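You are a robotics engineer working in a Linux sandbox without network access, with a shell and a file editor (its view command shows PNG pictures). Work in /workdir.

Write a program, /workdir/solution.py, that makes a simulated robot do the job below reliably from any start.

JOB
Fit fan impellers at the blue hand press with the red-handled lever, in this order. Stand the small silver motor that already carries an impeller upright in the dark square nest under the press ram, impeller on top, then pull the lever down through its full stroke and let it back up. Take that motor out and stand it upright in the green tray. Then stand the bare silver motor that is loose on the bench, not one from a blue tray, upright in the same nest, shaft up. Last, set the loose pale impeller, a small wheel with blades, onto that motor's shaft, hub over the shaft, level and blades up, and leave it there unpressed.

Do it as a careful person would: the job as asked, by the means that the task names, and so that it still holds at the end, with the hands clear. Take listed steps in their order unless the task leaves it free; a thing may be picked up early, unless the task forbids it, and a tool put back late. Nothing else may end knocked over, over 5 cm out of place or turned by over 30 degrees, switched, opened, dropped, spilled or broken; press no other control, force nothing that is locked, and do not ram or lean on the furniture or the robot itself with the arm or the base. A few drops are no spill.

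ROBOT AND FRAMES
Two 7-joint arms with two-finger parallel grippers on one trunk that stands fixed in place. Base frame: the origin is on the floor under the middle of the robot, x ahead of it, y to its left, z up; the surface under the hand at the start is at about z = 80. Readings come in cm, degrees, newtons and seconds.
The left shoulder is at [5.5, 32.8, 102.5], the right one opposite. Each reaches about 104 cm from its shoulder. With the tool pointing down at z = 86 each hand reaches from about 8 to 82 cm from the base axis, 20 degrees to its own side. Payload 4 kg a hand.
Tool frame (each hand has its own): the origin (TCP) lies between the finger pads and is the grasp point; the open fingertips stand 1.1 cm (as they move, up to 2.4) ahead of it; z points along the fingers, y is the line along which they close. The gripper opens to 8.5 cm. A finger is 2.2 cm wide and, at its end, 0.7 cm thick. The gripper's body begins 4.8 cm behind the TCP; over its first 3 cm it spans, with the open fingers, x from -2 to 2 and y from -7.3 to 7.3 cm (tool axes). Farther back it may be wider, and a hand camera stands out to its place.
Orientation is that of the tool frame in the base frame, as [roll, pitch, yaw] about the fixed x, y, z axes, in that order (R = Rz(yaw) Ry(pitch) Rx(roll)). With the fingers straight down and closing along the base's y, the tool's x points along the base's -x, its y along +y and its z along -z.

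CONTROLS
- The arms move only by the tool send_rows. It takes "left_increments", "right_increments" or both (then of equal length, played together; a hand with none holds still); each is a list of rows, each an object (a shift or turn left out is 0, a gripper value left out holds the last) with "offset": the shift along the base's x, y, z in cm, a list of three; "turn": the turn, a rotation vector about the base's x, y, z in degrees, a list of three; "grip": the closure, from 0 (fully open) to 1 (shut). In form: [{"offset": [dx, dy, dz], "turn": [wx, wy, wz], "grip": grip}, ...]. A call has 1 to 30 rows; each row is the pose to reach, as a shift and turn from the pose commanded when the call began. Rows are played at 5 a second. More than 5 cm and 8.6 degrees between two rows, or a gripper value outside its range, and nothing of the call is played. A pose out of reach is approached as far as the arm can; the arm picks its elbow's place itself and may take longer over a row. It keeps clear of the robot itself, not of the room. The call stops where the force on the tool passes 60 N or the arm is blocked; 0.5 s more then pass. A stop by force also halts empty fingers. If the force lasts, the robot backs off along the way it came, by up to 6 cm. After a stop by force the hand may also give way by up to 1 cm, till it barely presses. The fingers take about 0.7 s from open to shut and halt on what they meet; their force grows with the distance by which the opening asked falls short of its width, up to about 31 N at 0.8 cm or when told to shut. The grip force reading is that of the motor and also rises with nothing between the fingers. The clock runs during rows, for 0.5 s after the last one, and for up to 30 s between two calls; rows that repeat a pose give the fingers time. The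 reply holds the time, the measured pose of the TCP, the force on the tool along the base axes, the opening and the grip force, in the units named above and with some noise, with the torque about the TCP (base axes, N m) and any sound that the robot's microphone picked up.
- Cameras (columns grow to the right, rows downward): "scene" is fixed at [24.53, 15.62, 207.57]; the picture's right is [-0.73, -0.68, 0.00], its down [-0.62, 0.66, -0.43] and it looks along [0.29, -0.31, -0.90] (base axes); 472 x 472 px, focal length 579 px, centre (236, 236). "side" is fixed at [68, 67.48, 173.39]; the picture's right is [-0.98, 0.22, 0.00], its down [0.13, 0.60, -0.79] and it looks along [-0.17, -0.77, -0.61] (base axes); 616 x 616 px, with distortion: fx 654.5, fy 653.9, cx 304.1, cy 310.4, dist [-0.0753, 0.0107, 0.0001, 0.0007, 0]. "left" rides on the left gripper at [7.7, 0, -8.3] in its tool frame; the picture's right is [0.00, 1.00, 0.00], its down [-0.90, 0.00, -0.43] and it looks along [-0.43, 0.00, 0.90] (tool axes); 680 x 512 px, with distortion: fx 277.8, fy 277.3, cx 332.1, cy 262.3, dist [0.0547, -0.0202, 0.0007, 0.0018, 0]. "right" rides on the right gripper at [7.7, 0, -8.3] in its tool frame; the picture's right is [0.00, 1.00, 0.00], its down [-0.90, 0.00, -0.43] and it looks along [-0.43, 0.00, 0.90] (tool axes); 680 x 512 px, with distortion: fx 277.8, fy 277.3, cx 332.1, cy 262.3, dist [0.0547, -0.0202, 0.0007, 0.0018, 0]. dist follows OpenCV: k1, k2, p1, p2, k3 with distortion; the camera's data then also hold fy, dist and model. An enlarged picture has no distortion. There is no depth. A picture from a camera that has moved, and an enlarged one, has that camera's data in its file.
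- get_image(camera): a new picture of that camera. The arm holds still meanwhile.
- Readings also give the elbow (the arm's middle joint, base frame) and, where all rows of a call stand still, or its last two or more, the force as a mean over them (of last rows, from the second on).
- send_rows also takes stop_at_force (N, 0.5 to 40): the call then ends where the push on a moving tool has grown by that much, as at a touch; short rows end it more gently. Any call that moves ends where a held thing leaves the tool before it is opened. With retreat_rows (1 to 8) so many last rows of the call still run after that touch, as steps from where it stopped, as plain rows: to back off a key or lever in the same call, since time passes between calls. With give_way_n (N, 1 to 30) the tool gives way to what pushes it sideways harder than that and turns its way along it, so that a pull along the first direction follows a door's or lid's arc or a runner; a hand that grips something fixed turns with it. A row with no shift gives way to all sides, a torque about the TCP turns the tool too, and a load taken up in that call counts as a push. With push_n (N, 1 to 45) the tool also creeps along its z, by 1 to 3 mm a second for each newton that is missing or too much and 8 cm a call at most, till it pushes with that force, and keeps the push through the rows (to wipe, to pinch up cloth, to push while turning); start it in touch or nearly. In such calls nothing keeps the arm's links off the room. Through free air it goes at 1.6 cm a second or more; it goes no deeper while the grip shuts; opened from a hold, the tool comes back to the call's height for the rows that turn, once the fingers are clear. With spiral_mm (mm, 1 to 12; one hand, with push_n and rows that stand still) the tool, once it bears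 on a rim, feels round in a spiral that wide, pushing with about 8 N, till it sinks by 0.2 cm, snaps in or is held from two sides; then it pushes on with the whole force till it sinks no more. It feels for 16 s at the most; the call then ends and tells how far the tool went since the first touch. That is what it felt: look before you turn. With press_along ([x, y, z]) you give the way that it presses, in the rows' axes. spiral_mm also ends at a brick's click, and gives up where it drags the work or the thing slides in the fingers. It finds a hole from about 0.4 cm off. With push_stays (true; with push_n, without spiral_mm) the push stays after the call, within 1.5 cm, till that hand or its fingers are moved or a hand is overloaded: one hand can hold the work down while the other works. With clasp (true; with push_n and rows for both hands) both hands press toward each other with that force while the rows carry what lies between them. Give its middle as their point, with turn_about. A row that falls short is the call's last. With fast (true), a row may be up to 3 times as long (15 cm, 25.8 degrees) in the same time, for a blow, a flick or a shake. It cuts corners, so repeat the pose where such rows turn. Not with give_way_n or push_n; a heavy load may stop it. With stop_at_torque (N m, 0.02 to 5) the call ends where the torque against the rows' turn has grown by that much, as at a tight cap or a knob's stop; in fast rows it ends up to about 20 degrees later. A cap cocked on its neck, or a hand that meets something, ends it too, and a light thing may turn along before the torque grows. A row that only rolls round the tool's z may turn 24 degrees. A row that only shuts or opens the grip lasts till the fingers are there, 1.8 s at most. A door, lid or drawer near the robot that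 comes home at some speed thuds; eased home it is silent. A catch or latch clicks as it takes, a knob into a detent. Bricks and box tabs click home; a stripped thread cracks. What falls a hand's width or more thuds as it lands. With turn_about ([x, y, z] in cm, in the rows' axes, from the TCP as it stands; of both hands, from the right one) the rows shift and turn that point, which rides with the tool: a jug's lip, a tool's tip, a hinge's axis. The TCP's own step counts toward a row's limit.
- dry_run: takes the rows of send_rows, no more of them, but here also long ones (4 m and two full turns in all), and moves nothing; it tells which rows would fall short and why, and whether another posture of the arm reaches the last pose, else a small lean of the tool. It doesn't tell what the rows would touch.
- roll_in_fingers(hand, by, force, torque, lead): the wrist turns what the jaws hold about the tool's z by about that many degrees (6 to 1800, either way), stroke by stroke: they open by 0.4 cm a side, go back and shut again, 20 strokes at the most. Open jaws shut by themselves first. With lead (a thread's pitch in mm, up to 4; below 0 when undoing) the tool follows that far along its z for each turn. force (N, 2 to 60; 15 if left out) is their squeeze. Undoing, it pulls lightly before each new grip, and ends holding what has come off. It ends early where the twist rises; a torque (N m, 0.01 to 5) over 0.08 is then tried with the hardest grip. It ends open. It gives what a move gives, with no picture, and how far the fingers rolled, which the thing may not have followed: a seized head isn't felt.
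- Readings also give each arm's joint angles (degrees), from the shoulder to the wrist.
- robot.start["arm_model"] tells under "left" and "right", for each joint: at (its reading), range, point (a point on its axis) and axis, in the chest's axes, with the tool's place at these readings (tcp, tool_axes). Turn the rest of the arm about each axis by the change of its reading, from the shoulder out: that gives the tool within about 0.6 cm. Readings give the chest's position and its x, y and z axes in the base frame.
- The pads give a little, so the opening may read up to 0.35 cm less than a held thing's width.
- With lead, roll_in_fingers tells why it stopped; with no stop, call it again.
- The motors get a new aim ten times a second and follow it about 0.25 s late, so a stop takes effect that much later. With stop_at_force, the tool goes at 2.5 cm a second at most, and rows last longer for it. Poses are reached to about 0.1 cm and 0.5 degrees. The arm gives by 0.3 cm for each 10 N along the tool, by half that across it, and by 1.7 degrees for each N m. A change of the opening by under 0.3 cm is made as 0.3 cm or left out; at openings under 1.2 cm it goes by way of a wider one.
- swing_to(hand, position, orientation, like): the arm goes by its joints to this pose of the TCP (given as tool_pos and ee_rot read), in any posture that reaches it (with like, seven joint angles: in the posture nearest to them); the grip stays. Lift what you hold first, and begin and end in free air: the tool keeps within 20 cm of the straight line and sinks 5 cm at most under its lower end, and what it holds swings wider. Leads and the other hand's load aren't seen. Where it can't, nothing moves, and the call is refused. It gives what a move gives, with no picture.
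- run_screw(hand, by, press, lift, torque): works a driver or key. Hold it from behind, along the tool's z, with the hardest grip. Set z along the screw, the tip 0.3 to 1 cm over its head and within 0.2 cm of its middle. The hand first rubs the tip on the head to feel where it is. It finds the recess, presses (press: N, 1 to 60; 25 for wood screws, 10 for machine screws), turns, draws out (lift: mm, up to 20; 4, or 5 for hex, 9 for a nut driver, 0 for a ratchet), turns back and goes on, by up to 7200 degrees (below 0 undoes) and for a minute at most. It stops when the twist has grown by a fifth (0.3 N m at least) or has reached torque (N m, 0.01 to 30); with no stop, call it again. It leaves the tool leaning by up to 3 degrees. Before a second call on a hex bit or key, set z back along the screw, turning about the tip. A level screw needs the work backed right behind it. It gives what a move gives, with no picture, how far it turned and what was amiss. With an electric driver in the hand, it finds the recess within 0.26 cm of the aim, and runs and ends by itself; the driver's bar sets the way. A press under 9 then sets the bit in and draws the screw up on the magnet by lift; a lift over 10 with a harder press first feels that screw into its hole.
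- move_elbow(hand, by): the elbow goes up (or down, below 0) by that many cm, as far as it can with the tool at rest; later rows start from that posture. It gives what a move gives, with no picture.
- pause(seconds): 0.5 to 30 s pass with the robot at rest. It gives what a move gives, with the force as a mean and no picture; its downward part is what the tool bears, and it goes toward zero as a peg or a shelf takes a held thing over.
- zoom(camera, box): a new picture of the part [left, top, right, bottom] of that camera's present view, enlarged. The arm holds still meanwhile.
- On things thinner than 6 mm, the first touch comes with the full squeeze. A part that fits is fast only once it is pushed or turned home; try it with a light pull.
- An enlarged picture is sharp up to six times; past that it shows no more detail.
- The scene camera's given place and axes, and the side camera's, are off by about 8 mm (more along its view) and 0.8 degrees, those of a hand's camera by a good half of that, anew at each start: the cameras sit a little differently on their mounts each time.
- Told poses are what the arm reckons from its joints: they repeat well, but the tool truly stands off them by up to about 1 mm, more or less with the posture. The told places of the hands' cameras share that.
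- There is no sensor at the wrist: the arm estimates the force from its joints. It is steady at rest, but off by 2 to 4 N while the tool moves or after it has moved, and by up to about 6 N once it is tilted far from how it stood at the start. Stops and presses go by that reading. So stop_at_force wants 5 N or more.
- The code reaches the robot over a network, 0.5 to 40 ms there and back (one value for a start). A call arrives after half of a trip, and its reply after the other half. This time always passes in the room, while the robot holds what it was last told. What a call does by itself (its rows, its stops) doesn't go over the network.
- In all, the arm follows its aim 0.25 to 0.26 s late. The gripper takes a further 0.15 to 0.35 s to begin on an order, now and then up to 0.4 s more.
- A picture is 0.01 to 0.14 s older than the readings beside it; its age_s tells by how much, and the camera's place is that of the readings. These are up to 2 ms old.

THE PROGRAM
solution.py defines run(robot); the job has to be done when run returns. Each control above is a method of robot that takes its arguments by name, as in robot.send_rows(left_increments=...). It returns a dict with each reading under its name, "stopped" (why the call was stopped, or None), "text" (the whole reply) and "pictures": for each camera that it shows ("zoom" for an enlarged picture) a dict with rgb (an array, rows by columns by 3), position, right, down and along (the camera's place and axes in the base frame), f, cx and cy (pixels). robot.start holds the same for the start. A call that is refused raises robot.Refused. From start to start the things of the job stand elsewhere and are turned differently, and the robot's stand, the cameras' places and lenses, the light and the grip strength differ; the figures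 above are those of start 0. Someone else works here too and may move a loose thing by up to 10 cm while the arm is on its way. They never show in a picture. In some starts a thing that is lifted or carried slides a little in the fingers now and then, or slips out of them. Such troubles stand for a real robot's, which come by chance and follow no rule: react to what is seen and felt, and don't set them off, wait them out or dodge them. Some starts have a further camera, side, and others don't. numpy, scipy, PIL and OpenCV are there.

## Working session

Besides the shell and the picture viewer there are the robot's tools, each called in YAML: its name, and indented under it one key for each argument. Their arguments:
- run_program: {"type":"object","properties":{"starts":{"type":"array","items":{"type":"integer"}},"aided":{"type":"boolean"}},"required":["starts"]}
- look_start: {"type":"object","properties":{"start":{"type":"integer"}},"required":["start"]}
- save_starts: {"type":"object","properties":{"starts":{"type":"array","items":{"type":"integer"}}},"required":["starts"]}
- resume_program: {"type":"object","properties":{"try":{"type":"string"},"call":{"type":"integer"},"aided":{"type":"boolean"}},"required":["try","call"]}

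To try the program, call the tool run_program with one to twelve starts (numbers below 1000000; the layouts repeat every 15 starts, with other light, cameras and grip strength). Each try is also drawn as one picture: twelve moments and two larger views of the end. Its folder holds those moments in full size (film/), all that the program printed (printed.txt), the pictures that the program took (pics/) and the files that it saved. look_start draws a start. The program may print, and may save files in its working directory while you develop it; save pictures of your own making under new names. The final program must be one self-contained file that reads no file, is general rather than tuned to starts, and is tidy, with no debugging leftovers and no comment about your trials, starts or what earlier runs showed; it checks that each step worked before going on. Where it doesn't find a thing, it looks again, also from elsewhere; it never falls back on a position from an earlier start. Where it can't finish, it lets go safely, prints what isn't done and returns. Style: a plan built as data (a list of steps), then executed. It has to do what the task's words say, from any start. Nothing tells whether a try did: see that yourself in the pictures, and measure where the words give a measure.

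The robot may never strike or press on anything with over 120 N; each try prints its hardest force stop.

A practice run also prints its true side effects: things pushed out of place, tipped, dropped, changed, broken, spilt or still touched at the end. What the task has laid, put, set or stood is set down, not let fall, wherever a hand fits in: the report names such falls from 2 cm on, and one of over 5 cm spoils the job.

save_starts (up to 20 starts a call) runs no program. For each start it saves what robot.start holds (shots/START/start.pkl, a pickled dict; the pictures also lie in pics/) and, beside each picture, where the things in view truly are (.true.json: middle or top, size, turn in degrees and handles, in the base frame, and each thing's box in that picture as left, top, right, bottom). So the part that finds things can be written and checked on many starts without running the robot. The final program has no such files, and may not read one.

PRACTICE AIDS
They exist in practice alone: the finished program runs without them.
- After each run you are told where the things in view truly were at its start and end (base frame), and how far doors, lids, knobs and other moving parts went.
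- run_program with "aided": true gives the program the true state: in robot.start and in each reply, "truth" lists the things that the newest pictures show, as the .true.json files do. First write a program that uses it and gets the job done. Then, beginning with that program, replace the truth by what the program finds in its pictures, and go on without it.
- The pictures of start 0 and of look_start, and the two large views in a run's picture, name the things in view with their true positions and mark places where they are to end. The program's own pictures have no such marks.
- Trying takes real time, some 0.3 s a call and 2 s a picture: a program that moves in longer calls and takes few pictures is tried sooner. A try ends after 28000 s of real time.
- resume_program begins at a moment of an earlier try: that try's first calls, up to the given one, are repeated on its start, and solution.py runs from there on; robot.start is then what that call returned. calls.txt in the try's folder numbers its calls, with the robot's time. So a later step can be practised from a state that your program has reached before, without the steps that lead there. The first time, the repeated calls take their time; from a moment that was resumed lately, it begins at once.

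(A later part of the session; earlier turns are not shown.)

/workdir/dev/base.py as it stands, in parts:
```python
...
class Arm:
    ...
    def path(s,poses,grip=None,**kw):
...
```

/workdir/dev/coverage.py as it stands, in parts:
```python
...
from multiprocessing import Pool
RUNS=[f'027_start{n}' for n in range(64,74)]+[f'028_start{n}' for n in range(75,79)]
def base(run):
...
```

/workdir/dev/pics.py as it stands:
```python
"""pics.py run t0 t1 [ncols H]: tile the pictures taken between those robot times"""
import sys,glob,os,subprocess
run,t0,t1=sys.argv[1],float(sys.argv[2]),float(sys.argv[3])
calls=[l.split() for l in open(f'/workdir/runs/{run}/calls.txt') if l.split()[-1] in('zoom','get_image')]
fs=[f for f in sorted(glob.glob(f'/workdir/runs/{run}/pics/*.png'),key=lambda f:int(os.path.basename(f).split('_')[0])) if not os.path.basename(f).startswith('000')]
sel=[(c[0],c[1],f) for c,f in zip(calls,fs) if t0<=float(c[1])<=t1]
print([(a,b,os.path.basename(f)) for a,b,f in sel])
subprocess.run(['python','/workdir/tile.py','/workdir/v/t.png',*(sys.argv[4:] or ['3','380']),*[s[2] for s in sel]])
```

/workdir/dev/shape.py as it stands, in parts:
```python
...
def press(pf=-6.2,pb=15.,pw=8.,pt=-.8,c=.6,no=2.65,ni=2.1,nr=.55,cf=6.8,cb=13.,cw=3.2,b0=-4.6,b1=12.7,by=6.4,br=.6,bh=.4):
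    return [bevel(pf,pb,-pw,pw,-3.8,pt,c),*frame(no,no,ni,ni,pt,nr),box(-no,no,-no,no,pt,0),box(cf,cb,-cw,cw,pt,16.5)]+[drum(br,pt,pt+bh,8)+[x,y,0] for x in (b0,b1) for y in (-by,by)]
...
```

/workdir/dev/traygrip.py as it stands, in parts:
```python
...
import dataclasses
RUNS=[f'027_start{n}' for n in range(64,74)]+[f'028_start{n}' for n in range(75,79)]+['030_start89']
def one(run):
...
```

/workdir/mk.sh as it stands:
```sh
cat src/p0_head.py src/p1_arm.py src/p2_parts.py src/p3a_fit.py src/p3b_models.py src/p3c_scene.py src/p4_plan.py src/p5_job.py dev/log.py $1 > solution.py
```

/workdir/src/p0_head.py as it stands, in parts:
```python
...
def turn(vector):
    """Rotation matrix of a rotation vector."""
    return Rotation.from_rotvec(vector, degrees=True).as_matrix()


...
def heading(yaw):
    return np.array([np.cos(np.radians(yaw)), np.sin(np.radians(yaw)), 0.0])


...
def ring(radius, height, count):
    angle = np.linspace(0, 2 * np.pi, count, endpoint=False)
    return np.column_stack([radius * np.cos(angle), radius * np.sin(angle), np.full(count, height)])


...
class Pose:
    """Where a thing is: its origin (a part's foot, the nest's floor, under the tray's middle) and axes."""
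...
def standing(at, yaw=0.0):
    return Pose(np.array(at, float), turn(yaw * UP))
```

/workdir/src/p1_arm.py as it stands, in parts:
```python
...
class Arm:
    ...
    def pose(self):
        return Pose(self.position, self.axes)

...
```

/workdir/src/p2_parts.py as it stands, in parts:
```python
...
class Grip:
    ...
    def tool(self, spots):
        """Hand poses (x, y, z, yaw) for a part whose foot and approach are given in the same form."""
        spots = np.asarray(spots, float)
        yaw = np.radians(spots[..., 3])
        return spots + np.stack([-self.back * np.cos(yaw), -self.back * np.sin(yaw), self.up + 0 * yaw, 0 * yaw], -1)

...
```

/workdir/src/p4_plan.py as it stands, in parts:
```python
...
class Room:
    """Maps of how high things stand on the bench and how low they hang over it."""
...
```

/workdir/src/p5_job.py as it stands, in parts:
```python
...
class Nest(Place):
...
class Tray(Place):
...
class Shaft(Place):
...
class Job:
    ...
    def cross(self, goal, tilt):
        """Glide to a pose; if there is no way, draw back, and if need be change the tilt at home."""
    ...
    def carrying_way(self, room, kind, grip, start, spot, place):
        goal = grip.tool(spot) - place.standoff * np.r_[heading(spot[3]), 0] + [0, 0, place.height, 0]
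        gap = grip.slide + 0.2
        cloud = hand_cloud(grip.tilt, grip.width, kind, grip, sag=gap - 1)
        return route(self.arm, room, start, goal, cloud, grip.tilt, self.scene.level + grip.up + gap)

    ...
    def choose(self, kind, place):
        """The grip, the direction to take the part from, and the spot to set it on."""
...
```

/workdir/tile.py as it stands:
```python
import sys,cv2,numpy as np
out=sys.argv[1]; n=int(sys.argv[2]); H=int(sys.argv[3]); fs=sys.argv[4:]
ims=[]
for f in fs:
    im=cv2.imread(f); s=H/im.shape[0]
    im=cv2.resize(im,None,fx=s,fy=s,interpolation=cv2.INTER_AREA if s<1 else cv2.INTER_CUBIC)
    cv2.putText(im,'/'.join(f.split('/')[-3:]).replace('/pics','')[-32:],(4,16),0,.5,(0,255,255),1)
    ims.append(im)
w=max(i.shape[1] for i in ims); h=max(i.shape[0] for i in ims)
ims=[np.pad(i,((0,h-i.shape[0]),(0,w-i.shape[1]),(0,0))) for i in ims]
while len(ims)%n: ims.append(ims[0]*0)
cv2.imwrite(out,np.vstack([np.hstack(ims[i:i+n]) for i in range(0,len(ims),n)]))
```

run_program:
  starts: [75,77,79,81,83,88]

```text
start 75: the program ran to its end; ended at 1107 s after 550 calls; force stops 0; side effects: rotor tipped; picture: runs/034_start75/film.png
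truly, at the start (base frame, cm): motor with loose impeller middle [56.9, 0.5, 82.6], turned 3.0 degrees; arbor press nest top [68.0, 3.0, 83.8], turned -90.0 degrees; arbor press lever middle [74.5, -3.0, 116.3], turned to -0.0 degrees (shut 0.0, open 100.0); passed tray top [49.2, -45.5, 80.4], turned -92.0 degrees; untested small motor middle [47.2, -18.0, 82.6], turned 145.0 degrees; unchecked impeller middle [40.6, -13.8, 80.8], turned 82.0 degrees; motor tester ram middle [70.0, -30.0, 103.9], slid to 0.0 (shut 0.0, open 8.5); passed tray middle [49.2, -45.5, 81.5], turned -92.0 degrees; motor tester power switch middle [67.5, -42.7, 84.8], turned to 0.0 degrees (shut 0.0, open 70.0); arbor press ram middle [68.0, 3.0, 106.5], slid to -0.0 (shut 0.0, open 6.0); motor tester start button middle [68.1, -48.0, 84.5], slid to -0.0 (shut 0.0, open 0.4)
truly, at the end (base frame, cm): motor with loose impeller middle [60.1, -1.5, 82.9], turned 72.0 degrees; arbor press nest top [68.0, 3.0, 83.8], turned -90.0 degrees; arbor press lever middle [74.5, -3.0, 116.3], turned to -0.0 degrees (shut 0.0, open 100.0); passed tray top [49.2, -45.5, 80.4], turned -92.0 degrees; untested small motor middle [47.2, -18.0, 82.6], turned 145.0 degrees; unchecked impeller middle [40.6, -13.8, 80.8], turned 82.0 degrees; motor reject tray middle [40.0, -68.3, 82.5], turned 0.0 degrees
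truly, parts that move: arbor press lever turns from 0 (shut) to 100 (open) degrees: -0 at the start, -0 to -0 on the way, -0 at the end; motor tester ram slides from 0 (shut) to 85 (open) mm: 0 at the start, 0 to 0 on the way, 0 at the end; motor tester power switch turns from 0 (shut) to 70 (open) degrees: 0 at the start, 0 to 0 on the way, 0 at the end; arbor press ram slides from 0 (shut) to 60 (open) mm: -0 at the start, -0 to -0 on the way, -0 at the end; motor tester start button slides from 0 (shut) to 4 (open) mm: -0 at the start, -0 to -0 on the way, -0 at the end; impeller balancer power switch turns from 0 (shut) to 70 (open) degrees: 0 at the start, 0 to 0 on the way, 0 at the end; impeller slides from 0 (shut) to 5 (open) mm: 0 at the start, 0 to 0 on the way, 0 at the end; motor bench tools drawer slides from 0 (shut) to 352 (open) mm: 0 at the start, 0 to 0 on the way, 0 at the end
Trouble while trying to stand the motor that carries an impeller in the nest: the arm was stopped: stopped in row 8 (left hand): the held thing left the tool; the commanded pose is now the measured one.
Trouble while trying to stand the motor that carries an impeller in the nest: the motor with the loose impeller is not to be seen.
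Trouble while trying to stand the motor that carries an impeller in the nest: the motor with the loose impeller is not to be seen.
Trouble while trying to stand the motor that carries an impeller in the nest: the motor with the loose impeller is not to be seen.
Trouble while trying to stand the motor that carries an impeller in the nest: the motor with the loose impeller is not to be seen.
Trouble while trying to stand the motor that carries an impeller in the nest: the motor with the loose impeller is not to be seen.
Trouble while trying to stand the motor that carries an impeller in the nest: the motor with the loose impeller is not to be seen.
Trouble while trying to stand the motor that carries an impeller in the nest: the motor with the loose impeller is not to be seen.
Not done: stand the motor that carries an impeller in the nest; pull the lever through its stroke and let it back up; stand that motor in the green tray; stand the bare motor in the nest; set the loose impeller on its shaft; take the hand away.

start 77: the program ran to its end; ended at 116 s after 80 calls; force stops 0; side effects: rotor tipped; picture: runs/034_start77/film.png
truly, at the start (base frame, cm): motor with loose impeller middle [56.8, 9.9, 82.6], turned 165.0 degrees; arbor press nest top [68.0, 3.0, 83.8], turned -90.0 degrees; arbor press lever middle [74.5, -3.0, 116.3], turned to -0.0 degrees (shut 0.0, open 100.0); passed tray top [50.0, -42.3, 80.4], turned -102.0 degrees; untested small motor middle [64.5, -7.0, 82.6], turned 7.0 degrees; unchecked impeller middle [50.0, -22.0, 80.8], turned -64.0 degrees; motor tester ram middle [70.0, -30.0, 103.9], slid to 0.0 (shut 0.0, open 8.5); passed tray middle [50.0, -42.3, 81.5], turned -102.0 degrees; impeller middle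 [56.8, 9.9, 85.5], slid to 0.0 (shut 0.0, open 0.5); motor tester power switch middle [67.5, -42.7, 84.8], turned to 0.0 degrees (shut 0.0, open 70.0); arbor press ram middle [68.0, 3.0, 106.5], slid to -0.0 (shut 0.0, open 6.0); motor tester start button middle [68.1, -48.0, 84.5], slid to -0.0 (shut 0.0, open 0.4)
truly, at the end (base frame, cm): motor with loose impeller middle [70.6, 3.1, 85.7], turned 91.0 degrees; arbor press nest top [68.0, 3.0, 83.8], turned -90.0 degrees; arbor press lever middle [74.5, -3.0, 116.3], turned to -0.0 degrees (shut 0.0, open 100.0); passed tray top [50.0, -42.3, 80.4], turned -102.0 degrees; untested small motor middle [64.5, -7.0, 82.6], turned 7.0 degrees; unchecked impeller middle [50.0, -22.0, 80.8], turned -64.0 degrees; arbor press ram middle [68.0, 3.0, 106.5], slid to -0.0 (shut 0.0, open 6.0); impeller middle [73.5, 3.1, 85.7], slid to 0.0 (shut 0.0, open 0.5); motor bench tools drawer middle [42.0, -23.0, 69.0], slid to 0.0 (shut 0.0, open 35.2); motor tester ram middle [70.0, -30.0, 103.9], slid to 0.0 (shut 0.0, open 8.5); motor reject tray middle [40.0, -68.7, 82.5], turned 0.0 degrees
truly, parts that move: arbor press lever turns from 0 (shut) to 100 (open) degrees: -0 at the start, -0 to -0 on the way, -0 at the end; motor tester ram slides from 0 (shut) to 85 (open) mm: 0 at the start, 0 to 0 on the way, 0 at the end; impeller slides from 0 (shut) to 5 (open) mm: 0 at the start, 0 to 0 on the way, 0 at the end; motor tester power switch turns from 0 (shut) to 70 (open) degrees: 0 at the start, 0 to 0 on the way, 0 at the end; arbor press ram slides from 0 (shut) to 60 (open) mm: -0 at the start, -0 to -0 on the way, -0 at the end; motor tester start button slides from 0 (shut) to 4 (open) mm: -0 at the start,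 -0 to -0 on the way, -0 at the end; impeller balancer power switch turns from 0 (shut) to 70 (open) degrees: 0 at the start, 0 to 0 on the way, 0 at the end; motor bench tools drawer slides from 0 (shut) to 352 (open) mm: 0 at the start, 0 to 0 on the way, 0 at the end
Trouble while trying to stand the motor that carries an impeller in the nest: practice mishap.
Trouble while trying to stand the motor that carries an impeller in the nest: no free way to take the fallen motor with the loose impeller and set it down.
Trouble while trying to stand the motor that carries an impeller in the nest: no free way to take the fallen motor with the loose impeller and set it down.
Trouble while trying to stand the motor that carries an impeller in the nest: no free way to take the fallen motor with the loose impeller and set it down.
Trouble while trying to stand the motor that carries an impeller in the nest: no free way to take the fallen motor with the loose impeller and set it down.
Trouble while trying to stand the motor that carries an impeller in the nest: no free way to take the fallen motor with the loose impeller and set it down.
Trouble while trying to stand the motor that carries an impeller in the nest: no free way to take the fallen motor with the loose impeller and set it down.
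Trouble while trying to stand the motor that carries an impeller in the nest: no free way to take the fallen motor with the loose impeller and set it down.
Not done: stand the motor that carries an impeller in the nest; pull the lever through its stroke and let it back up; stand that motor in the green tray; stand the bare motor in the nest; set the loose impeller on its shaft; take the hand away.

start 79: the program ran to its end; ended at 116 s after 80 calls; force stops 0; side effects: rotor tipped; picture: runs/034_start79/film.png
truly, at the start (base frame, cm): motor with loose impeller middle [59.3, 27.4, 82.6], turned 174.0 degrees; arbor press nest top [68.0, 8.0, 83.8], turned -90.0 degrees; arbor press lever middle [74.5, 2.0, 116.3], turned to -0.0 degrees (shut 0.0, open 100.0); passed tray top [35.1, -25.1, 80.4], turned 153.0 degrees; untested small motor middle [43.4, -8.0, 82.6], turned -25.0 degrees; unchecked impeller middle [50.0, -0.7, 80.8], turned 171.0 degrees; passed tray middle [35.1, -25.1, 81.5], turned 153.0 degrees; motor reject tray middle [40.0, -47.8, 82.5], turned 0.0 degrees; motor tester ram middle [70.0, -25.0, 103.9], slid to 0.0 (shut 0.0, open 8.5); impeller middle [59.3, 27.4, 85.5], slid to 0.0 (shut 0.0, open 0.5); arbor press ram middle [68.0, 8.0, 106.5], slid to -0.0 (shut 0.0, open 6.0); motor tester power switch middle [67.5, -37.7, 84.8], turned to 0.0 degrees (shut 0.0, open 70.0); motor tester start button middle [68.1, -43.0, 84.5], slid to -0.0 (shut 0.0, open 0.4)
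truly, at the end (base frame, cm): motor with loose impeller middle [69.7, 11.9, 85.7], turned 127.0 degrees; arbor press nest top [68.0, 8.0, 83.8], turned -90.0 degrees; arbor press lever middle [74.5, 2.0, 116.3], turned to -0.0 degrees (shut 0.0, open 100.0); passed tray top [35.1, -25.1, 80.4], turned 153.0 degrees; untested small motor middle [43.4, -8.0, 82.6], turned -25.0 degrees; unchecked impeller middle [50.0, -0.7, 80.8], turned 171.0 degrees; arbor press ram middle [68.0, 8.0, 106.5], slid to -0.0 (shut 0.0, open 6.0); impeller middle [72.0, 13.6, 85.6], slid to 0.0 (shut 0.0, open 0.5); motor bench tools drawer middle [42.0, -18.0, 69.0], slid to 0.0 (shut 0.0, open 35.2); passed tray middle [35.1, -25.1, 81.5], turned 153.0 degrees; motor tester ram middle [70.0, -25.0, 103.9], slid to 0.0 (shut 0.0, open 8.5); to check tray middle [38.0, -72.8, 81.5], turned -90.0 degrees; motor reject tray middle [40.0, -47.8, 82.5], turned 0.0 degrees
truly, parts that move: arbor press lever turns from 0 (shut) to 100 (open) degrees: -0 at the start, -0 to -0 on the way, -0 at the end; motor tester ram slides from 0 (shut) to 85 (open) mm: 0 at the start, 0 to 0 on the way, 0 at the end; impeller slides from 0 (shut) to 5 (open) mm: 0 at the start, 0 to 0 on the way, 0 at the end; arbor press ram slides from 0 (shut) to 60 (open) mm: -0 at the start, -0 to -0 on the way, -0 at the end; motor tester power switch turns from 0 (shut) to 70 (open) degrees: 0 at the start, 0 to 0 on the way, 0 at the end; motor tester start button slides from 0 (shut) to 4 (open) mm: -0 at the start, -0 to -0 on the way, -0 at the end; impeller balancer power switch turns from 0 (shut) to 70 (open) degrees: 0 at the start, 0 to 0 on the way, 0 at the end; motor bench tools drawer slides from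 0 (shut) to 352 (open) mm: 0 at the start, 0 to 0 on the way, 0 at the end
Trouble while trying to stand the motor that carries an impeller in the nest: practice mishap.
Trouble while trying to stand the motor that carries an impeller in the nest: no free way to take the fallen motor with the loose impeller and set it down.
Trouble while trying to stand the motor that carries an impeller in the nest: no free way to take the fallen motor with the loose impeller and set it down.
Trouble while trying to stand the motor that carries an impeller in the nest: no free way to take the fallen motor with the loose impeller and set it down.
Trouble while trying to stand the motor that carries an impeller in the nest: no free way to take the fallen motor with the loose impeller and set it down.
Trouble while trying to stand the motor that carries an impeller in the nest: no free way to take the fallen motor with the loose impeller and set it down.
Trouble while trying to stand the motor that carries an impeller in the nest: no free way to take the fallen motor with the loose impeller and set it down.
Trouble while trying to stand the motor that carries an impeller in the nest: no free way to take the fallen motor with the loose impeller and set it down.
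Not done: stand the motor that carries an impeller in the nest; pull the lever through its stroke and let it back up; stand that motor in the green tray; stand the bare motor in the nest; set the loose impeller on its shaft; take the hand away.

start 81: the program ran to its end; ended at 117 s after 80 calls; force stops 0; side effects: rotor tipped; picture: runs/034_start81/film.png
truly, at the start (base frame, cm): motor with loose impeller middle [55.2, 13.2, 82.6], turned -124.0 degrees; arbor press nest top [68.0, 8.0, 83.8], turned -90.0 degrees; arbor press lever middle [74.5, 2.0, 116.3], turned to -0.0 degrees (shut 0.0, open 100.0); passed tray top [43.4, -40.5, 80.4], turned -118.0 degrees; untested small motor middle [45.5, -2.4, 82.6], turned 126.0 degrees; unchecked impeller middle [44.8, -15.0, 80.8], turned -134.0 degrees; passed tray middle [43.4, -40.5, 81.5], turned -118.0 degrees; motor tester ram middle [70.0, -25.0, 103.9], slid to 0.0 (shut 0.0, open 8.5); impeller middle [55.2, 13.2, 85.5], slid to 0.0 (shut 0.0, open 0.5); arbor press ram middle [68.0, 8.0, 106.5], slid to -0.0 (shut 0.0, open 6.0); motor tester power switch middle [67.5, -37.7, 84.8], turned to 0.0 degrees (shut 0.0, open 70.0); motor tester start button middle [68.1, -43.0, 84.5], slid to -0.0 (shut 0.0, open 0.4); motor reject tray middle [40.0, -64.3, 82.5], turned 0.0 degrees
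truly, at the end (base frame, cm): motor with loose impeller middle [69.6, 11.8, 85.6], turned 120.0 degrees; arbor press nest top [68.0, 8.0, 83.8], turned -90.0 degrees; arbor press lever middle [74.5, 2.0, 116.3], turned to -0.0 degrees (shut 0.0, open 100.0); passed tray top [43.4, -40.5, 80.4], turned -118.0 degrees; untested small motor middle [45.5, -2.4, 82.6], turned 126.0 degrees; unchecked impeller middle [44.8, -15.0, 80.8], turned -134.0 degrees; arbor press ram middle [68.0, 8.0, 106.5], slid to -0.0 (shut 0.0, open 6.0); impeller middle [71.9, 13.3, 85.5], slid to 0.0 (shut 0.0, open 0.5); motor bench tools drawer middle [42.0, -18.0, 69.0], slid to 0.0 (shut 0.0, open 35.2); motor reject tray middle [40.0, -64.3, 82.5], turned 0.0 degrees; motor tester ram middle [70.0, -25.0, 103.9], slid to 0.0 (shut 0.0, open 8.5)
truly, parts that move: arbor press lever turns from 0 (shut) to 100 (open) degrees: -0 at the start, -0 to -0 on the way, -0 at the end; motor tester ram slides from 0 (shut) to 85 (open) mm: 0 at the start, 0 to 0 on the way, 0 at the end; impeller slides from 0 (shut) to 5 (open) mm: 0 at the start, 0 to 0 on the way, 0 at the end; arbor press ram slides from 0 (shut) to 60 (open) mm: -0 at the start, -0 to -0 on the way, -0 at the end; motor tester power switch turns from 0 (shut) to 70 (open) degrees: 0 at the start, 0 to 0 on the way, 0 at the end; motor tester start button slides from 0 (shut) to 4 (open) mm: -0 at the start, -0 to -0 on the way, -0 at the end; impeller balancer power switch turns from 0 (shut) to 70 (open) degrees: 0 at the start, 0 to 0 on the way, 0 at the end; motor bench tools drawer slides from 0 (shut) to 352 (open) mm: 0 at the start, 0 to 0 on the way, 0 at the end
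Trouble while trying to stand the motor that carries an impeller in the nest: practice mishap.
Trouble while trying to stand the motor that carries an impeller in the nest: no free way to take the fallen motor with the loose impeller and set it down.
Trouble while trying to stand the motor that carries an impeller in the nest: no free way to take the fallen motor with the loose impeller and set it down.
Trouble while trying to stand the motor that carries an impeller in the nest: no free way to take the fallen motor with the loose impeller and set it down.
Trouble while trying to stand the motor that carries an impeller in the nest: no free way to take the fallen motor with the loose impeller and set it down.
Trouble while trying to stand the motor that carries an impeller in the nest: no free way to take the fallen motor with the loose impeller and set it down.
Trouble while trying to stand the motor that carries an impeller in the nest: no free way to take the fallen motor with the loose impeller and set it down.
Trouble while trying to stand the motor that carries an impeller in the nest: no free way to take the fallen motor with the loose impeller and set it down.
Not done: stand the motor that carries an impeller in the nest; pull the lever through its stroke and let it back up; stand that motor in the green tray; stand the bare motor in the nest; set the loose impeller on its shaft; take the hand away.

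start 83: the program ran to its end; ended at 219 s after 115 calls; force stops 0; side effects: rotor tipped; picture: runs/034_start83/film.png
truly, at the start (base frame, cm): motor with loose impeller middle [56.9, 25.3, 82.6], turned 25.0 degrees; arbor press nest top [78.0, 8.0, 83.8], turned -90.0 degrees; arbor press lever middle [84.5, 2.0, 116.3], turned to -0.0 degrees (shut 0.0, open 100.0); passed tray top [45.7, -22.9, 80.4], turned 111.0 degrees; untested small motor middle [66.0, -7.3, 82.6], turned -16.0 degrees; unchecked impeller middle [49.9, -2.2, 80.8], turned -107.0 degrees; impeller middle [56.9, 25.3, 85.5], slid to 0.0 (shut 0.0, open 0.5); passed tray middle [45.7, -22.9, 81.5], turned 111.0 degrees; motor reject tray middle [50.0, -45.7, 82.5], turned 0.0 degrees; motor tester ram middle [80.0, -25.0, 103.9], slid to 0.0 (shut 0.0, open 8.5)
truly, at the end (base frame, cm): motor with loose impeller middle [77.9, 4.5, 85.7], turned -1.0 degrees; arbor press nest top [78.0, 8.0, 83.8], turned -90.0 degrees; arbor press lever middle [84.5, 2.0, 116.3], turned to -0.0 degrees (shut 0.0, open 100.0); passed tray top [45.7, -22.9, 80.4], turned 111.0 degrees; untested small motor middle [66.0, -7.3, 82.6], turned -16.0 degrees; unchecked impeller middle [49.9, -2.2, 80.8], turned -107.0 degrees; passed tray middle [45.7, -22.9, 81.5], turned 111.0 degrees; motor reject tray middle [50.0, -45.7, 82.5], turned 0.0 degrees; motor bench tools drawer middle [52.0, -18.0, 69.0], slid to 0.0 (shut 0.0, open 35.2); motor tester ram middle [80.0, -25.0, 103.9], slid to 0.0 (shut 0.0, open 8.5)
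truly, parts that move: arbor press lever turns from 0 (shut) to 100 (open) degrees: -0 at the start, -0 to -0 on the way, -0 at the end; impeller slides from 0 (shut) to 5 (open) mm: 0 at the start, 0 to 0 on the way, 0 at the end; motor tester ram slides from 0 (shut) to 85 (open) mm: 0 at the start, 0 to 0 on the way, 0 at the end; arbor press ram slides from 0 (shut) to 60 (open) mm: -0 at the start, -0 to -0 on the way, -0 at the end; motor bench tools drawer slides from 0 (shut) to 352 (open) mm: 0 at the start, 0 to 0 on the way, 0 at the end; motor tester power switch turns from 0 (shut) to 70 (open) degrees: 0 at the start, 0 to 0 on the way, 0 at the end; motor tester start button slides from 0 (shut) to 4 (open) mm: -0 at the start, -0 to -0 on the way, -0 at the end
Trouble while trying to stand the motor that carries an impeller in the nest: practice mishap.
Trouble while trying to stand the motor that carries an impeller in the nest: no free way to take the fallen motor with the loose impeller and set it down.
Trouble while trying to stand the motor that carries an impeller in the nest: no free way to take the fallen motor with the loose impeller and set it down.
Trouble while trying to stand the motor that carries an impeller in the nest: no free way to take the fallen motor with the loose impeller and set it down.
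Trouble while trying to stand the motor that carries an impeller in the nest: no free way to take the fallen motor with the loose impeller and set it down.
Trouble while trying to stand the motor that carries an impeller in the nest: no free way to take the fallen motor with the loose impeller and set it down.
Trouble while trying to stand the motor that carries an impeller in the nest: no free way to take the fallen motor with the loose impeller and set it down.
Trouble while trying to stand the motor that carries an impeller in the nest: no free way to take the fallen motor with the loose impeller and set it down.
Not done: stand the motor that carries an impeller in the nest; pull the lever through its stroke and let it back up; stand that motor in the green tray; stand the bare motor in the nest; set the loose impeller on its shaft; take the hand away.

start 88: the program ran to its end; ended at 117 s after 80 calls; force stops 0; side effects: rotor tipped; picture: runs/034_start88/film.png
truly, at the start (base frame, cm): motor with loose impeller middle [69.9, 17.5, 82.6], turned 60.0 degrees; arbor press nest top [78.0, 18.0, 83.8], turned -90.0 degrees; arbor press lever middle [84.5, 12.0, 116.3], turned to -0.0 degrees (shut 0.0, open 100.0); passed tray top [46.5, -20.0, 80.4], turned -168.0 degrees; untested small motor middle [63.2, 6.7, 82.6], turned -164.0 degrees; unchecked impeller middle [54.9, 1.1, 80.8], turned 97.0 degrees; motor reject tray middle [50.0, -41.2, 82.5], turned 0.0 degrees; passed tray middle [46.5, -20.0, 81.5], turned -168.0 degrees; arbor press ram middle [78.0, 18.0, 106.5], slid to -0.0 (shut 0.0, open 6.0)
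truly, at the end (base frame, cm): motor with loose impeller middle [80.1, 13.6, 85.6], turned 45.0 degrees; arbor press nest top [78.0, 18.0, 83.8], turned -90.0 degrees; arbor press lever middle [84.5, 12.0, 116.3], turned to -0.0 degrees (shut 0.0, open 100.0); passed tray top [46.5, -20.0, 80.4], turned -168.0 degrees; untested small motor middle [63.2, 6.7, 82.6], turned -164.0 degrees; unchecked impeller middle [54.9, 1.1, 80.8], turned 97.0 degrees; arbor press ram middle [78.0, 18.0, 106.5], slid to -0.0 (shut 0.0, open 6.0); impeller middle [82.2, 11.7, 85.5], slid to 0.0 (shut 0.0, open 0.5); motor bench tools drawer middle [52.0, -8.0, 69.0], slid to 0.0 (shut 0.0, open 35.2); motor tester ram middle [80.0, -15.0, 103.9], slid to 0.0 (shut 0.0, open 8.5); passed tray middle [46.5, -20.0, 81.5], turned -168.0 degrees
truly, parts that move: arbor press lever turns from 0 (shut) to 100 (open) degrees: -0 at the start, -0 to -0 on the way, -0 at the end; arbor press ram slides from 0 (shut) to 60 (open) mm: -0 at the start, -0 to -0 on the way, -0 at the end; impeller balancer power switch turns from 0 (shut) to 70 (open) degrees: 0 at the start, 0 to 0 on the way, 0 at the end; impeller slides from 0 (shut) to 5 (open) mm: 0 at the start, 0 to 0 on the way, 0 at the end; motor bench tools drawer slides from 0 (shut) to 352 (open) mm: 0 at the start, 0 to 0 on the way, 0 at the end; motor tester ram slides from 0 (shut) to 85 (open) mm: 0 at the start, 0 to 0 on the way, 0 at the end; motor tester power switch turns from 0 (shut) to 70 (open) degrees: 0 at the start, 0 to 0 on the way, 0 at the end; motor tester start button slides from 0 (shut) to 4 (open) mm: -0 at the start, -0 to -0 on the way, -0 at the end
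Trouble while trying to stand the motor that carries an impeller in the nest: practice mishap.
Trouble while trying to stand the motor that carries an impeller in the nest: no free way to take the fallen motor with the loose impeller and set it down.
Trouble while trying to stand the motor that carries an impeller in the nest: no free way to take the fallen motor with the loose impeller and set it down.
Trouble while trying to stand the motor that carries an impeller in the nest: no free way to take the fallen motor with the loose impeller and set it down.
Trouble while trying to stand the motor that carries an impeller in the nest: no free way to take the fallen motor with the loose impeller and set it down.
Trouble while trying to stand the motor that carries an impeller in the nest: no free way to take the fallen motor with the loose impeller and set it down.
Trouble while trying to stand the motor that carries an impeller in the nest: no free way to take the fallen motor with the loose impeller and set it down.
Trouble while trying to stand the motor that carries an impeller in the nest: no free way to take the fallen motor with the loose impeller and set it down.
Not done: stand the motor that carries an impeller in the nest; pull the lever through its stroke and let it back up; stand that motor in the green tray; stand the bare motor in the nest; set the loose impeller on its shaft; take the hand away.
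```

```bash
cd /workdir; sh mk.sh; sed -n 13,60p runs/034_start75/log.txt | sed 's/motor with the loose impeller/F/' | cut -c1-170; python dev/pics.py 034_start75 55 112 4 400
```

```text
33 DONE look over the bench
57 F 0.68 [56.87 0.42 80.02] 46.93 0.26
57    snapped F [56.88 0.39 79.94]
63 TAKEN F 70 2.70 2.69
66 STOP stopped in row 8 (left hand): the held thing left the tool; the commanded pose is now the measured one 1 [59.94 1.57 88.52] 0.00
66 TROUBLE the arm was stopped: stopped in row 8 (left hand): the held thing left the tool; the commanded pose is now the measured one [59.94 1.57 88.52 -15.18] 70.50 0.0
66 LETGO
70 candidate fallen F 0.72 [62.00 -2.00 83.54]
72 fallen F 0.55 [59.61 -1.28 82.09] -1.79 82.65
72 candidate fallen F 0.71 [61.75 -2.25 80.04]
78 fallen F 0.51 [63.61 -0.18 78.65] -116.28 77.17
78 candidate fallen F 0.69 [74.50 23.50 80.04]
85 fallen F 0.34 [72.71 24.61 80.02] 16.34 72.35
106 candidate F 0.66 [61.25 -0.75 80.04]
108 no fit F [61.25 -0.75 84.74]
108 candidate fallen F 0.89 [61.75 -3.25 80.04]
109 fallen F 0.55 [60.49 -1.65 80.86] -22.40 75.72
109 candidate fallen F 0.76 [62.00 -0.75 83.54]
116 fallen F 0.59 [59.74 -0.52 82.22] -20.33 76.81
116 candidate fallen F 0.72 [77.25 -24.25 80.04]
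123 fallen F 0.40 [79.88 -21.21 80.88] -24.15 77.23
132 candidate F 0.71 [61.25 -1.25 80.04]
133 no fit F [61.25 -1.25 84.74]
133 candidate F 0.63 [75.50 23.75 80.04]
135 no fit F [75.50 23.75 84.74]
135 candidate fallen F 0.96 [61.75 -1.75 80.04]
136 fallen F 0.55 [60.48 -1.46 81.00] 3.77 79.98
136 candidate fallen F 0.83 [62.00 -0.25 83.54]
143 fallen F 0.55 [59.33 -1.26 82.72] 1.81 80.63
143 candidate fallen F 0.75 [76.25 -25.25 80.04]
150 fallen F 0.30 [79.21 -22.43 80.15] 39.37 75.68
160 candidate F 0.62 [61.00 -1.50 80.04]
161 no fit F [61.00 -1.50 84.74]
161 candidate fallen F 0.90 [62.00 -2.75 83.54]
163 fallen F 0.58 [59.87 -2.03 82.17] 26.56 74.71
163 candidate fallen F 0.76 [61.75 0.25 80.04]
170 fallen F 0.53 [63.47 -2.33 79.70] 129.78 77.51
170 candidate fallen F 0.72 [73.25 -59.25 80.04]
175 fallen F 0.43 [74.88 -55.37 81.33] 37.24 76.32
175 tray 0.84 0.54 [49.13 -45.62 79.94] 88.26
185 candidate F 0.63 [61.00 -1.50 80.04]
186 no fit F [61.00 -1.50 84.74]
186 candidate fallen F 0.89 [62.00 -2.50 83.54]
188 fallen F 0.55 [59.95 -1.70 82.24] 15.01 76.61
188 candidate fallen F 0.73 [82.50 -31.25 80.04]
194 fallen F 0.33 [86.42 -28.76 79.40] -19.50 72.98
194 candidate fallen F 0.71 [93.75 1.50 80.04]
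200 fallen F 0.47 [90.33 3.68 79.94] 81.30 85.25
[('34', '56.3', '042_left.png'), ('36', '57.3', '044_zoom.png'), ('44', '69.8', '054_left.png'), ('46', '71.5', '056_zoom.png'), ('48', '78.4', '059_zoom.png'), ('50', '84.7', '062_zoom.png'), ('59', '106.5', '073_left.png'), ('61', '107.8', '076_zoom.png'), ('63', '109.4', '078_zoom.png')]
```

View /workdir/v/t.png

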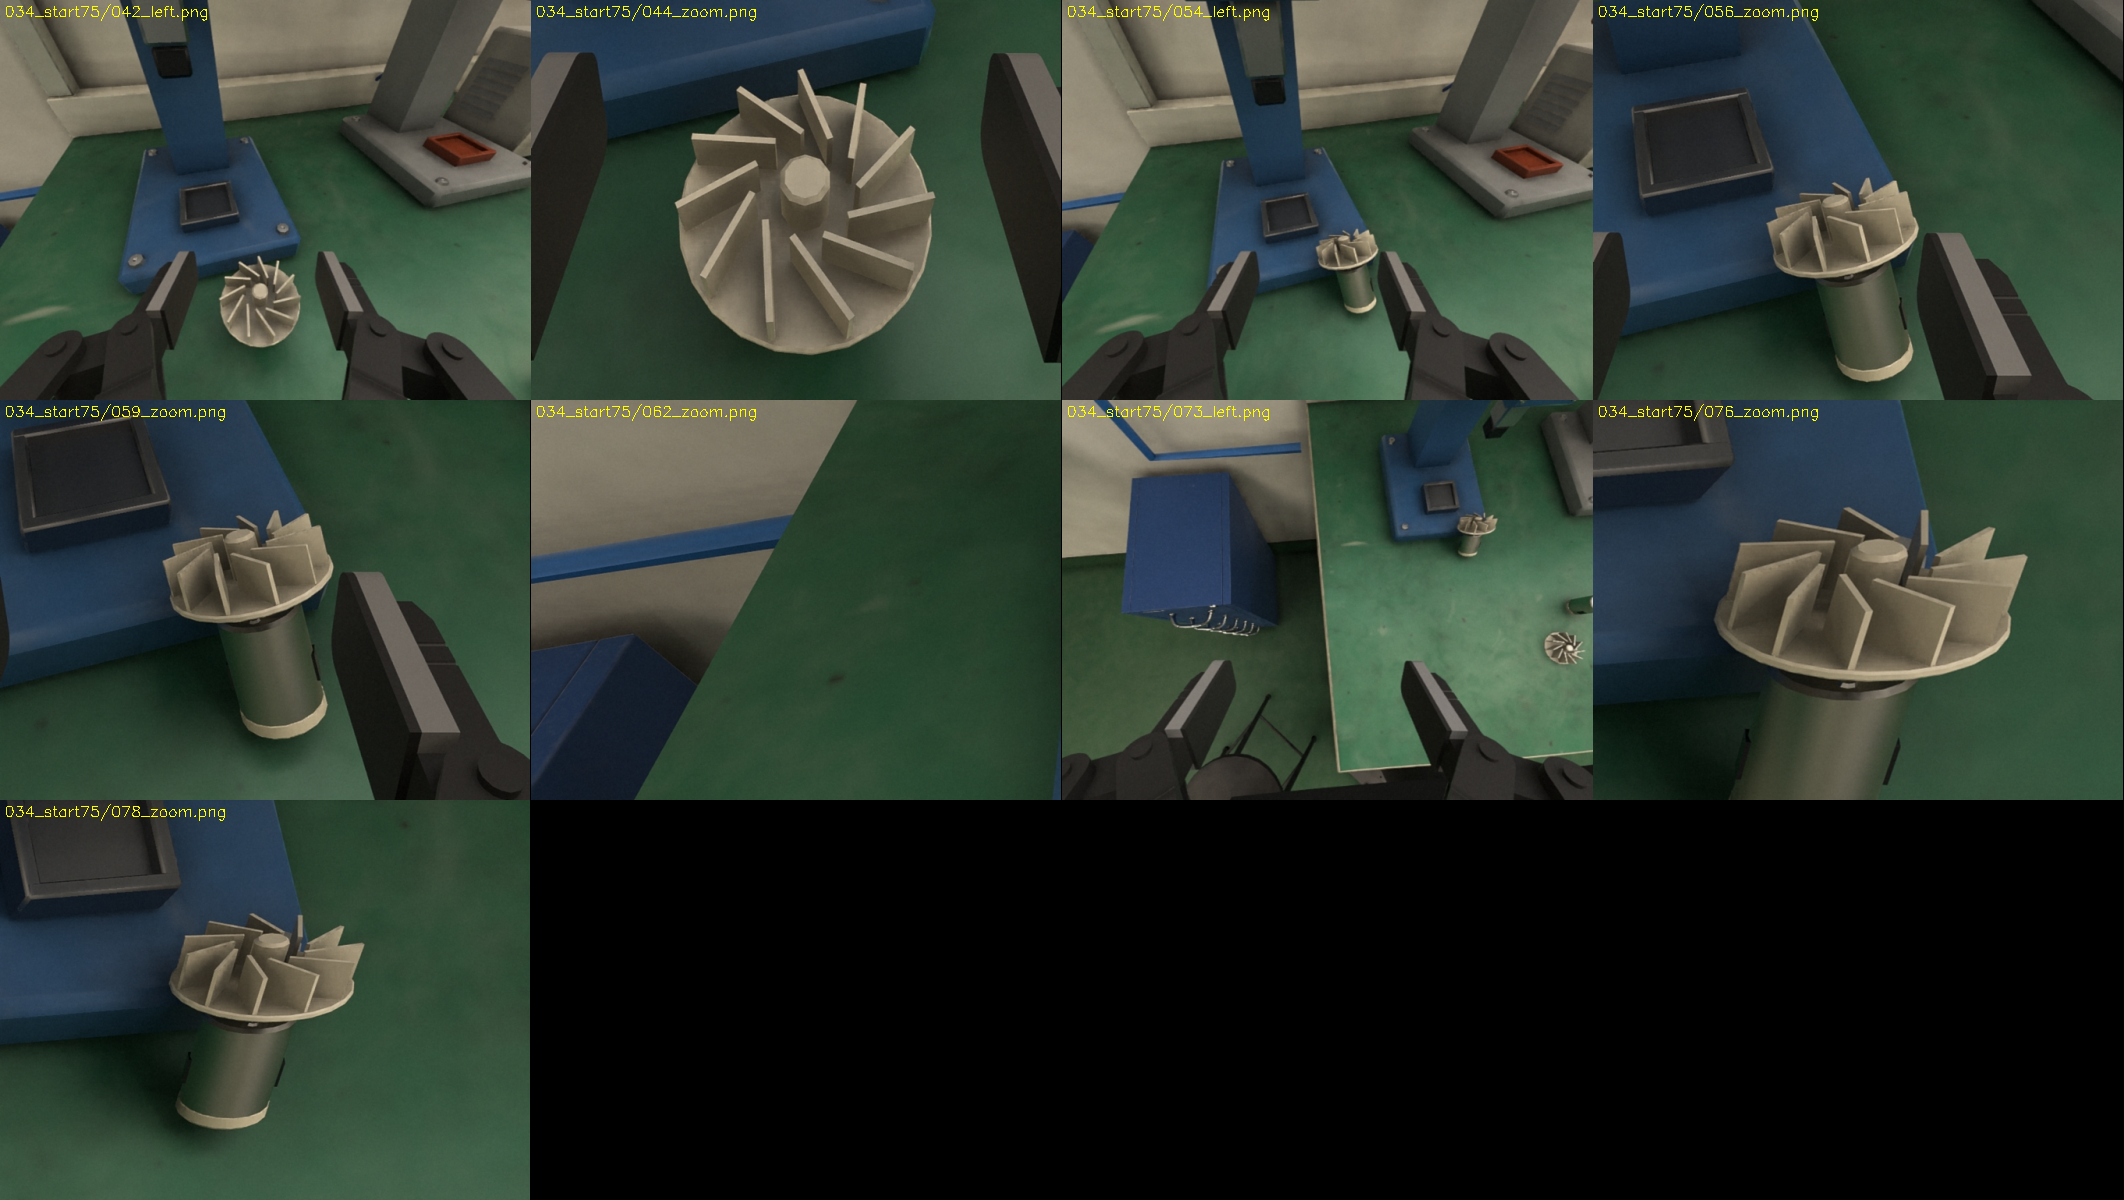

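```bash
cd /workdir; python -c "import mujoco" 2>&1 | tail -1; python -c "import pybullet" 2>&1 | tail -1; python -c "import numba" 2>&1 | tail -1; which gcc g++ cc clang; cat dev/room_dbg.py | head -30; cat dev/fallen_all.py; grep -h "STOP.*left the tool" runs/0[23]*/log.txt | wc -l
```

```text
ModuleNotFoundError: No module named 'pybullet'
ModuleNotFoundError: No module named 'numba'
import sys,pickle,glob; sys.path.insert(0,'/workdir/dev')
from shots import *
st=pickle.load(open(sorted(glob.glob('/workdir/shots/*/start.pkl'))[0],'rb'))
class R: start=st
arm=S.Arm(R,'left')
def scene_at(run,t_survey):
    ss=shots(run); full=[s for s in ss if not s['args'] and t_survey[0]<=s['time']<=t_survey[1]]
    pic,sc,d=load(ss[-1]); 
    after=[s for s in ss if s['time']>t_survey[1]]
    _,sc2,_=load(after[0] if after else ss[-1])
    sc2.map_bench([load(s)[0] for s in full]); sc.bench,sc.clutter=sc2.bench,sc2.clutter
    return sc,len(full)
def roompic(sc):
    room=S.Room(sc); im=np.zeros(S.MAP_SHAPE+(3,),np.uint8); im[sc.bench]=(0,80,0)
    f=np.where(np.isfinite(room.floor),np.clip((room.floor-80)*12+60,0,255),0); im[...,2]=f; im[np.isfinite(room.ceiling),0]=200
    return im[::-1,::-1]
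if __name__=='__main__':
    a,n=scene_at('027_start72',(170,192)); b,m=scene_at('027_start73',(0,45)); print(n,m,b.press.at,b.press.yaw,{k.name:v.at for k,v in b.parts.items()})
    cv2.imwrite('/workdir/v/t.png',np.hstack([roompic(a),roompic(b)]))
    room=S.Room(b); here=np.array([[77.59,18.02,93.29,-8.12]])
    for m in S.MARGINS: print(m,room.limits(here,S.hand_cloud(66,6.8),m))
    print(arm.slack(here[:,:3],-8,66))
import sys,re,time,glob; sys.path.insert(0,'/workdir/dev')
from shots import *
from multiprocessing import Pool
def cases(runs):
    for r in runs:
        run=r.split('/')[-1]; ss=shots(run); last=None
        for l in open(r+'/log.txt'):
            m=re.match(r'(\d+) (no fit )?((?:fallen|overturned) [a-z ]+?) ([\d.]+ )?\[(.*)\]',l)
            if m:
                c=[s for s in ss if s['args'] and len(s['args'])>1 and s['args'][1]==7.0 and abs(s['time']-int(m[1]))<0.51]
                if c: yield run,int(m[1]),m[3],m[4],c[0]
def one(c):
    run,t,name,old,s=c; kind=KINDS[name]; pic,sc,d=load(s); at=s['args'][0]-S.looks(kind).height*S.UP
    pose,r=sc.measure_fallen(kind,S.standing(at)); cov=r**.5*S.looks(kind).good
    im=d['rgb'][...,::-1].copy(); look=S.looks(kind)
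    for u,v in pic.project(look.model.visible(pose.carry(look.seat),pic,[])[0]): cv2.circle(im,(int(u),int(v)),1,(0,0,255),-1)
    return cov,f"{run[-2:]} {t} {cov:.2f}",old,cv2.resize(label(im,f"{run[-2:]} {t} {name[7]} {cov:.2f}"),(256,256))
if __name__=='__main__':
    cs=list(cases(sorted(sum((glob.glob(f'/workdir/runs/{p}*') for p in sys.argv[1:]),[])))); print(len(cs))
    res=sorted(Pool(2).map(one,cs),key=lambda r:r[0])
    print('old nofit',[round(r[0],2) for r in res if not r[2]]); print('old fit',[round(r[0],2) for r in res if r[2]])
    tiles([r[3] for r in res if r[0]>0.58][:32],8,190)
25which: no gcc in (/usr/local/sbin:/usr/local/bin:/usr/sbin:/usr/bin:/sbin:/bin)
which: no g++ in (/usr/local/sbin:/usr/local/bin:/usr/sbin:/usr/bin:/sbin:/bin)
which: no cc in (/usr/local/sbin:/usr/local/bin:/usr/sbin:/usr/bin:/sbin:/bin)
which: no clang in (/usr/local/sbin:/usr/local/bin:/usr/sbin:/usr/bin:/sbin:/bin)
```

```bash
cd /workdir; python -c "import mujoco; print(mujoco.__version__)"; grep -h "STOP.*left the tool" runs/0[23]*/log.txt | sed 's/STOP.*measured one//' | tr '\n' ';'
```

```text
3.10.0
151  1 [52.96 -23.86 85.15] 0.00;213  1 [61.24 13.10 85.30] 3.33;231  1 [64.28 13.14 87.67] 2.96;212  1 [51.12 -1.68 83.85] 3.12;140  1 [57.90 -9.70 84.43] 0.00;212  1 [61.01 4.00 87.79] 0.00;299  1 [56.52 6.09 85.86] 0.73;142  1 [55.15 -31.39 90.43] 2.03;135  1 [77.89 11.57 88.15] 0.00;287  1 [40.06 -10.14 89.62] 3.28;141  1 [60.71 10.58 90.32] 3.00;171  1 [69.97 17.03 87.97] 0.00;181  1 [56.72 -29.33 89.21] 2.20;338  1 [36.03 -18.38 86.75] 1.96;149  1 [66.35 1.01 90.52] 2.85;229  1 [54.08 -0.15 84.61] 0.00;148  1 [55.24 -24.70 87.00] 2.88;287  1 [49.60 2.04 85.20] 0.00;142  1 [61.68 -7.09 86.84] 3.96;176  1 [67.06 -4.35 87.18] 0.00;280  1 [47.93 3.45 85.93] 0.00;210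  1 [57.46 7.93 83.78] 3.40;220  1 [53.36 2.40 83.77] 0.00;327  1 [52.58 8.04 85.02] 2.61;66  1 [59.94 1.57 88.52] 0.00;
```

```bash
cd /workdir; cat > dev/drops.py <<'E'
"""Resting poses of parts that slip out somewhere on their planned way (own rough model)."""
import sys; sys.path.insert(0,'/workdir/dev')
from coverage import *
import mujoco
from scipy.spatial.transform import Rotation as Rot
RUNS=[f'027_start{n}' for n in range(64,74)]+[f'028_start{n}' for n in range(75,79)]+['030_start89']
def box(pose,x0,x1,y0,y1,z0,z1):
    c=pose.place([(x0+x1)/2,(y0+y1)/2,(z0+z1)/2])/100
    return f'<geom type="box" pos="{c[0]} {c[1]} {c[2]}" size="{(x1-x0)/200} {(y1-y0)/200} {(z1-z0)/200}" euler="0 0 {pose.yaw}"/>'
def cyl(r,a,b,m): return f'<geom type="cylinder" pos="0 0 {(a+b)/200}" size="{r/100} {(b-a)/200}" mass="{m}"/>'
def world(sc,kind):
    p=sc.press; g=[f'<geom type="plane" size="3 3 .1" pos="0 0 {sc.level/100}"/>',box(p,-6.1,14.85,-8,8,-3.8,-1.2),box(p,-5.7,14.4,-7.6,7.6,-1.2,-.8),box(p,-2.6,2.6,-2.6,2.6,-.8,0),box(p,6.7,14,-3.2,3.2,-.8,17)]
    for s in(-1,1): g+=[box(p,-2.65,2.65,*sorted([s*2.13,s*2.65]),0,.5),box(p,*sorted([s*2.13,s*2.65]),-2.65,2.65,0,.5)]
    t=sc.tray; g+=[box(t,-12,12,-8.5,8.5,0,.4)]
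    for s in(-1,1): g+=[box(t,-12.2,12.2,*sorted([s*8.1,s*8.7]),0,2.9),box(t,*sorted([s*11.6,s*12.2]),-8.7,8.7,0,2.9)]
    if kind is S.WHEEL:
        q=p.at/100; g+=[f'<geom type="cylinder" pos="{q[0]} {q[1]} {q[2]+.019}" size=".014 .019"/>',f'<geom type="cylinder" pos="{q[0]} {q[1]} {q[2]+.045}" size=".0013 .008"/>']
    b=[] if kind is S.WHEEL else [cyl(1.4,0,3.8,.06),cyl(.13,3.8,5.3,.001),'<geom type="box" pos="0 0 .022" size=".0148 .003 .005" mass=".0001"/>']
    if kind.wheel is not None: b+=[cyl(2.59,kind.wheel,kind.wheel+.2,.003),cyl(2.48,kind.wheel+.2,kind.wheel+1.35,.003),cyl(.49,kind.wheel,kind.wheel+1.55,.001)]
    return mujoco.MjModel.from_xml_string('<mujoco><option timestep="0.001"><flag multiccd="enable"/></option><default><geom condim="6" friction="0.6 0.003 0.0003" solref="0.004 1"/></default><worldbody>'+''.join(g)+'<body><freejoint/>'+''.join(b)+'</body></worldbody></mujoco>')
def prepared(run,kind):
    job=base(run); sc=job.scene; order=[S.FITTED,S.PRESSED,S.BARE,S.WHEEL].index(kind)
    if order>0: sc.parts.pop(S.FITTED,None)
    if kind is S.PRESSED: sc.parts[kind]=S.standing(sc.press.at)
    if kind is S.WHEEL: sc.parts[S.BARE]=S.standing(sc.press.at)
    return job
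def sample(a):
    run,name,n=a; kind=KINDS[name]; job=prepared(run,kind); sc=job.scene
    place={S.PRESSED:S.Tray(),S.WHEEL:S.Shaft()}.get(kind,S.Nest())
    try: g,y,s=job.choose(kind,place)
    except S.NoWay: return []
    start=g.tool(np.r_[sc.parts[kind].at,y]); path=job.carrying_way(S.Room(sc,without=kind),kind,g,start,s,place)
    way=[start,*path]
    if kind is S.WHEEL: e=g.tool(s)+[0,0,.8,0]; way+=[np.r_[path[-1][:2],e[2:]],e]
    way=np.array(way); d=np.r_[0,np.cumsum(np.linalg.norm(np.diff(way[:,:3],axis=0),axis=1))]
    m=world(sc,kind); rng=np.random.default_rng(int(run[-2:])); out=[]
    for _ in range(n):
        t=rng.uniform(1.5,d[-1]); P,Q=(np.array([np.interp(u,d,c) for c in way.T]) for u in(t-.5,t)); h=S.heading(Q[3]); side=np.cross(S.UP,h)
        R=S.turn(side*rng.uniform(-10,45)+h*rng.normal()*3)@S.turn(rng.uniform(0,360)*S.UP); pivot=Q[:3]+g.back*h-rng.uniform(0,1)*S.UP
        data=mujoco.MjData(m); data.qpos[:3]=(pivot-R@(g.up*S.UP))/100; data.qpos[3:]=Rot.from_matrix(R).as_quat()[[3,0,1,2]]
        data.qvel[:3]=(Q-P)[:3]/.5*.09; data.qvel[3:]=R.T@(side*rng.normal(1,3)+h*rng.normal())
        mujoco.mj_forward(m,data)
        if data.ncon and data.contact.dist.min()<-.002: continue
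        mujoco.mj_step(m,data,3000)
        out.append((run,name,data.qpos[:3]*100,Rot.from_quat(data.qpos[[4,5,6,3]]).as_matrix()))
    return out
if __name__=='__main__':
    res=sum(Pool(2).map(sample,[(r,k.name,20) for r in RUNS for k in (S.FITTED,S.PRESSED,S.BARE,S.WHEEL)]),[])
    pickle.dump(res,open('/workdir/dev/drops.pkl','wb'))
    from collections import Counter
    for k in (S.FITTED,S.PRESSED,S.BARE,S.WHEEL):
        c=Counter()
        for run,name,at,R in res:
            if name==k.name:
                p=S.Pose(at,R); z=p.place(k.bulk[-1][2]/2*S.UP)[2]; low=p.place(np.vstack([S.ring(r,h,24) for r,*hs in k.bulk for h in hs]))[:,2].min()
                c[('high' if low>82 else 'low',int(round(p.lean/10)*10))]+=1
        print(k.name,sum(c.values()),sorted(c.items()))
E
time python dev/drops.py
```

```text
motor with the loose impeller 300 [(('high', 0), 20), (('high', 10), 5), (('high', 50), 2), (('high', 60), 6), (('high', 80), 27), (('high', 90), 9), (('low', 0), 82), (('low', 40), 7), (('low', 50), 1), (('low', 80), 130), (('low', 90), 3), (('low', 110), 5), (('low', 120), 2), (('low', 180), 1)]
pressed motor 300 [(('high', 0), 16), (('high', 10), 2), (('high', 70), 2), (('high', 80), 7), (('low', 0), 108), (('low', 30), 1), (('low', 50), 1), (('low', 60), 1), (('low', 70), 158), (('low', 90), 2), (('low', 180), 2)]
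bare motor 280 [(('high', 0), 14), (('high', 10), 2), (('high', 20), 1), (('high', 60), 1), (('high', 80), 19), (('high', 90), 10), (('high', 100), 1), (('low', 0), 117), (('low', 70), 10), (('low', 90), 105)]
impeller 280 [(('high', 0), 7), (('high', 20), 6), (('high', 40), 2), (('high', 50), 5), (('high', 60), 4), (('high', 130), 2), (('low', 0), 216), (('low', 10), 1), (('low', 30), 8), (('low', 40), 11), (('low', 50), 3), (('low', 100), 1), (('low', 140), 4), (('low', 180), 10)]
real	0m16.689s
user	0m31.695s
sys	0m0.919s
```

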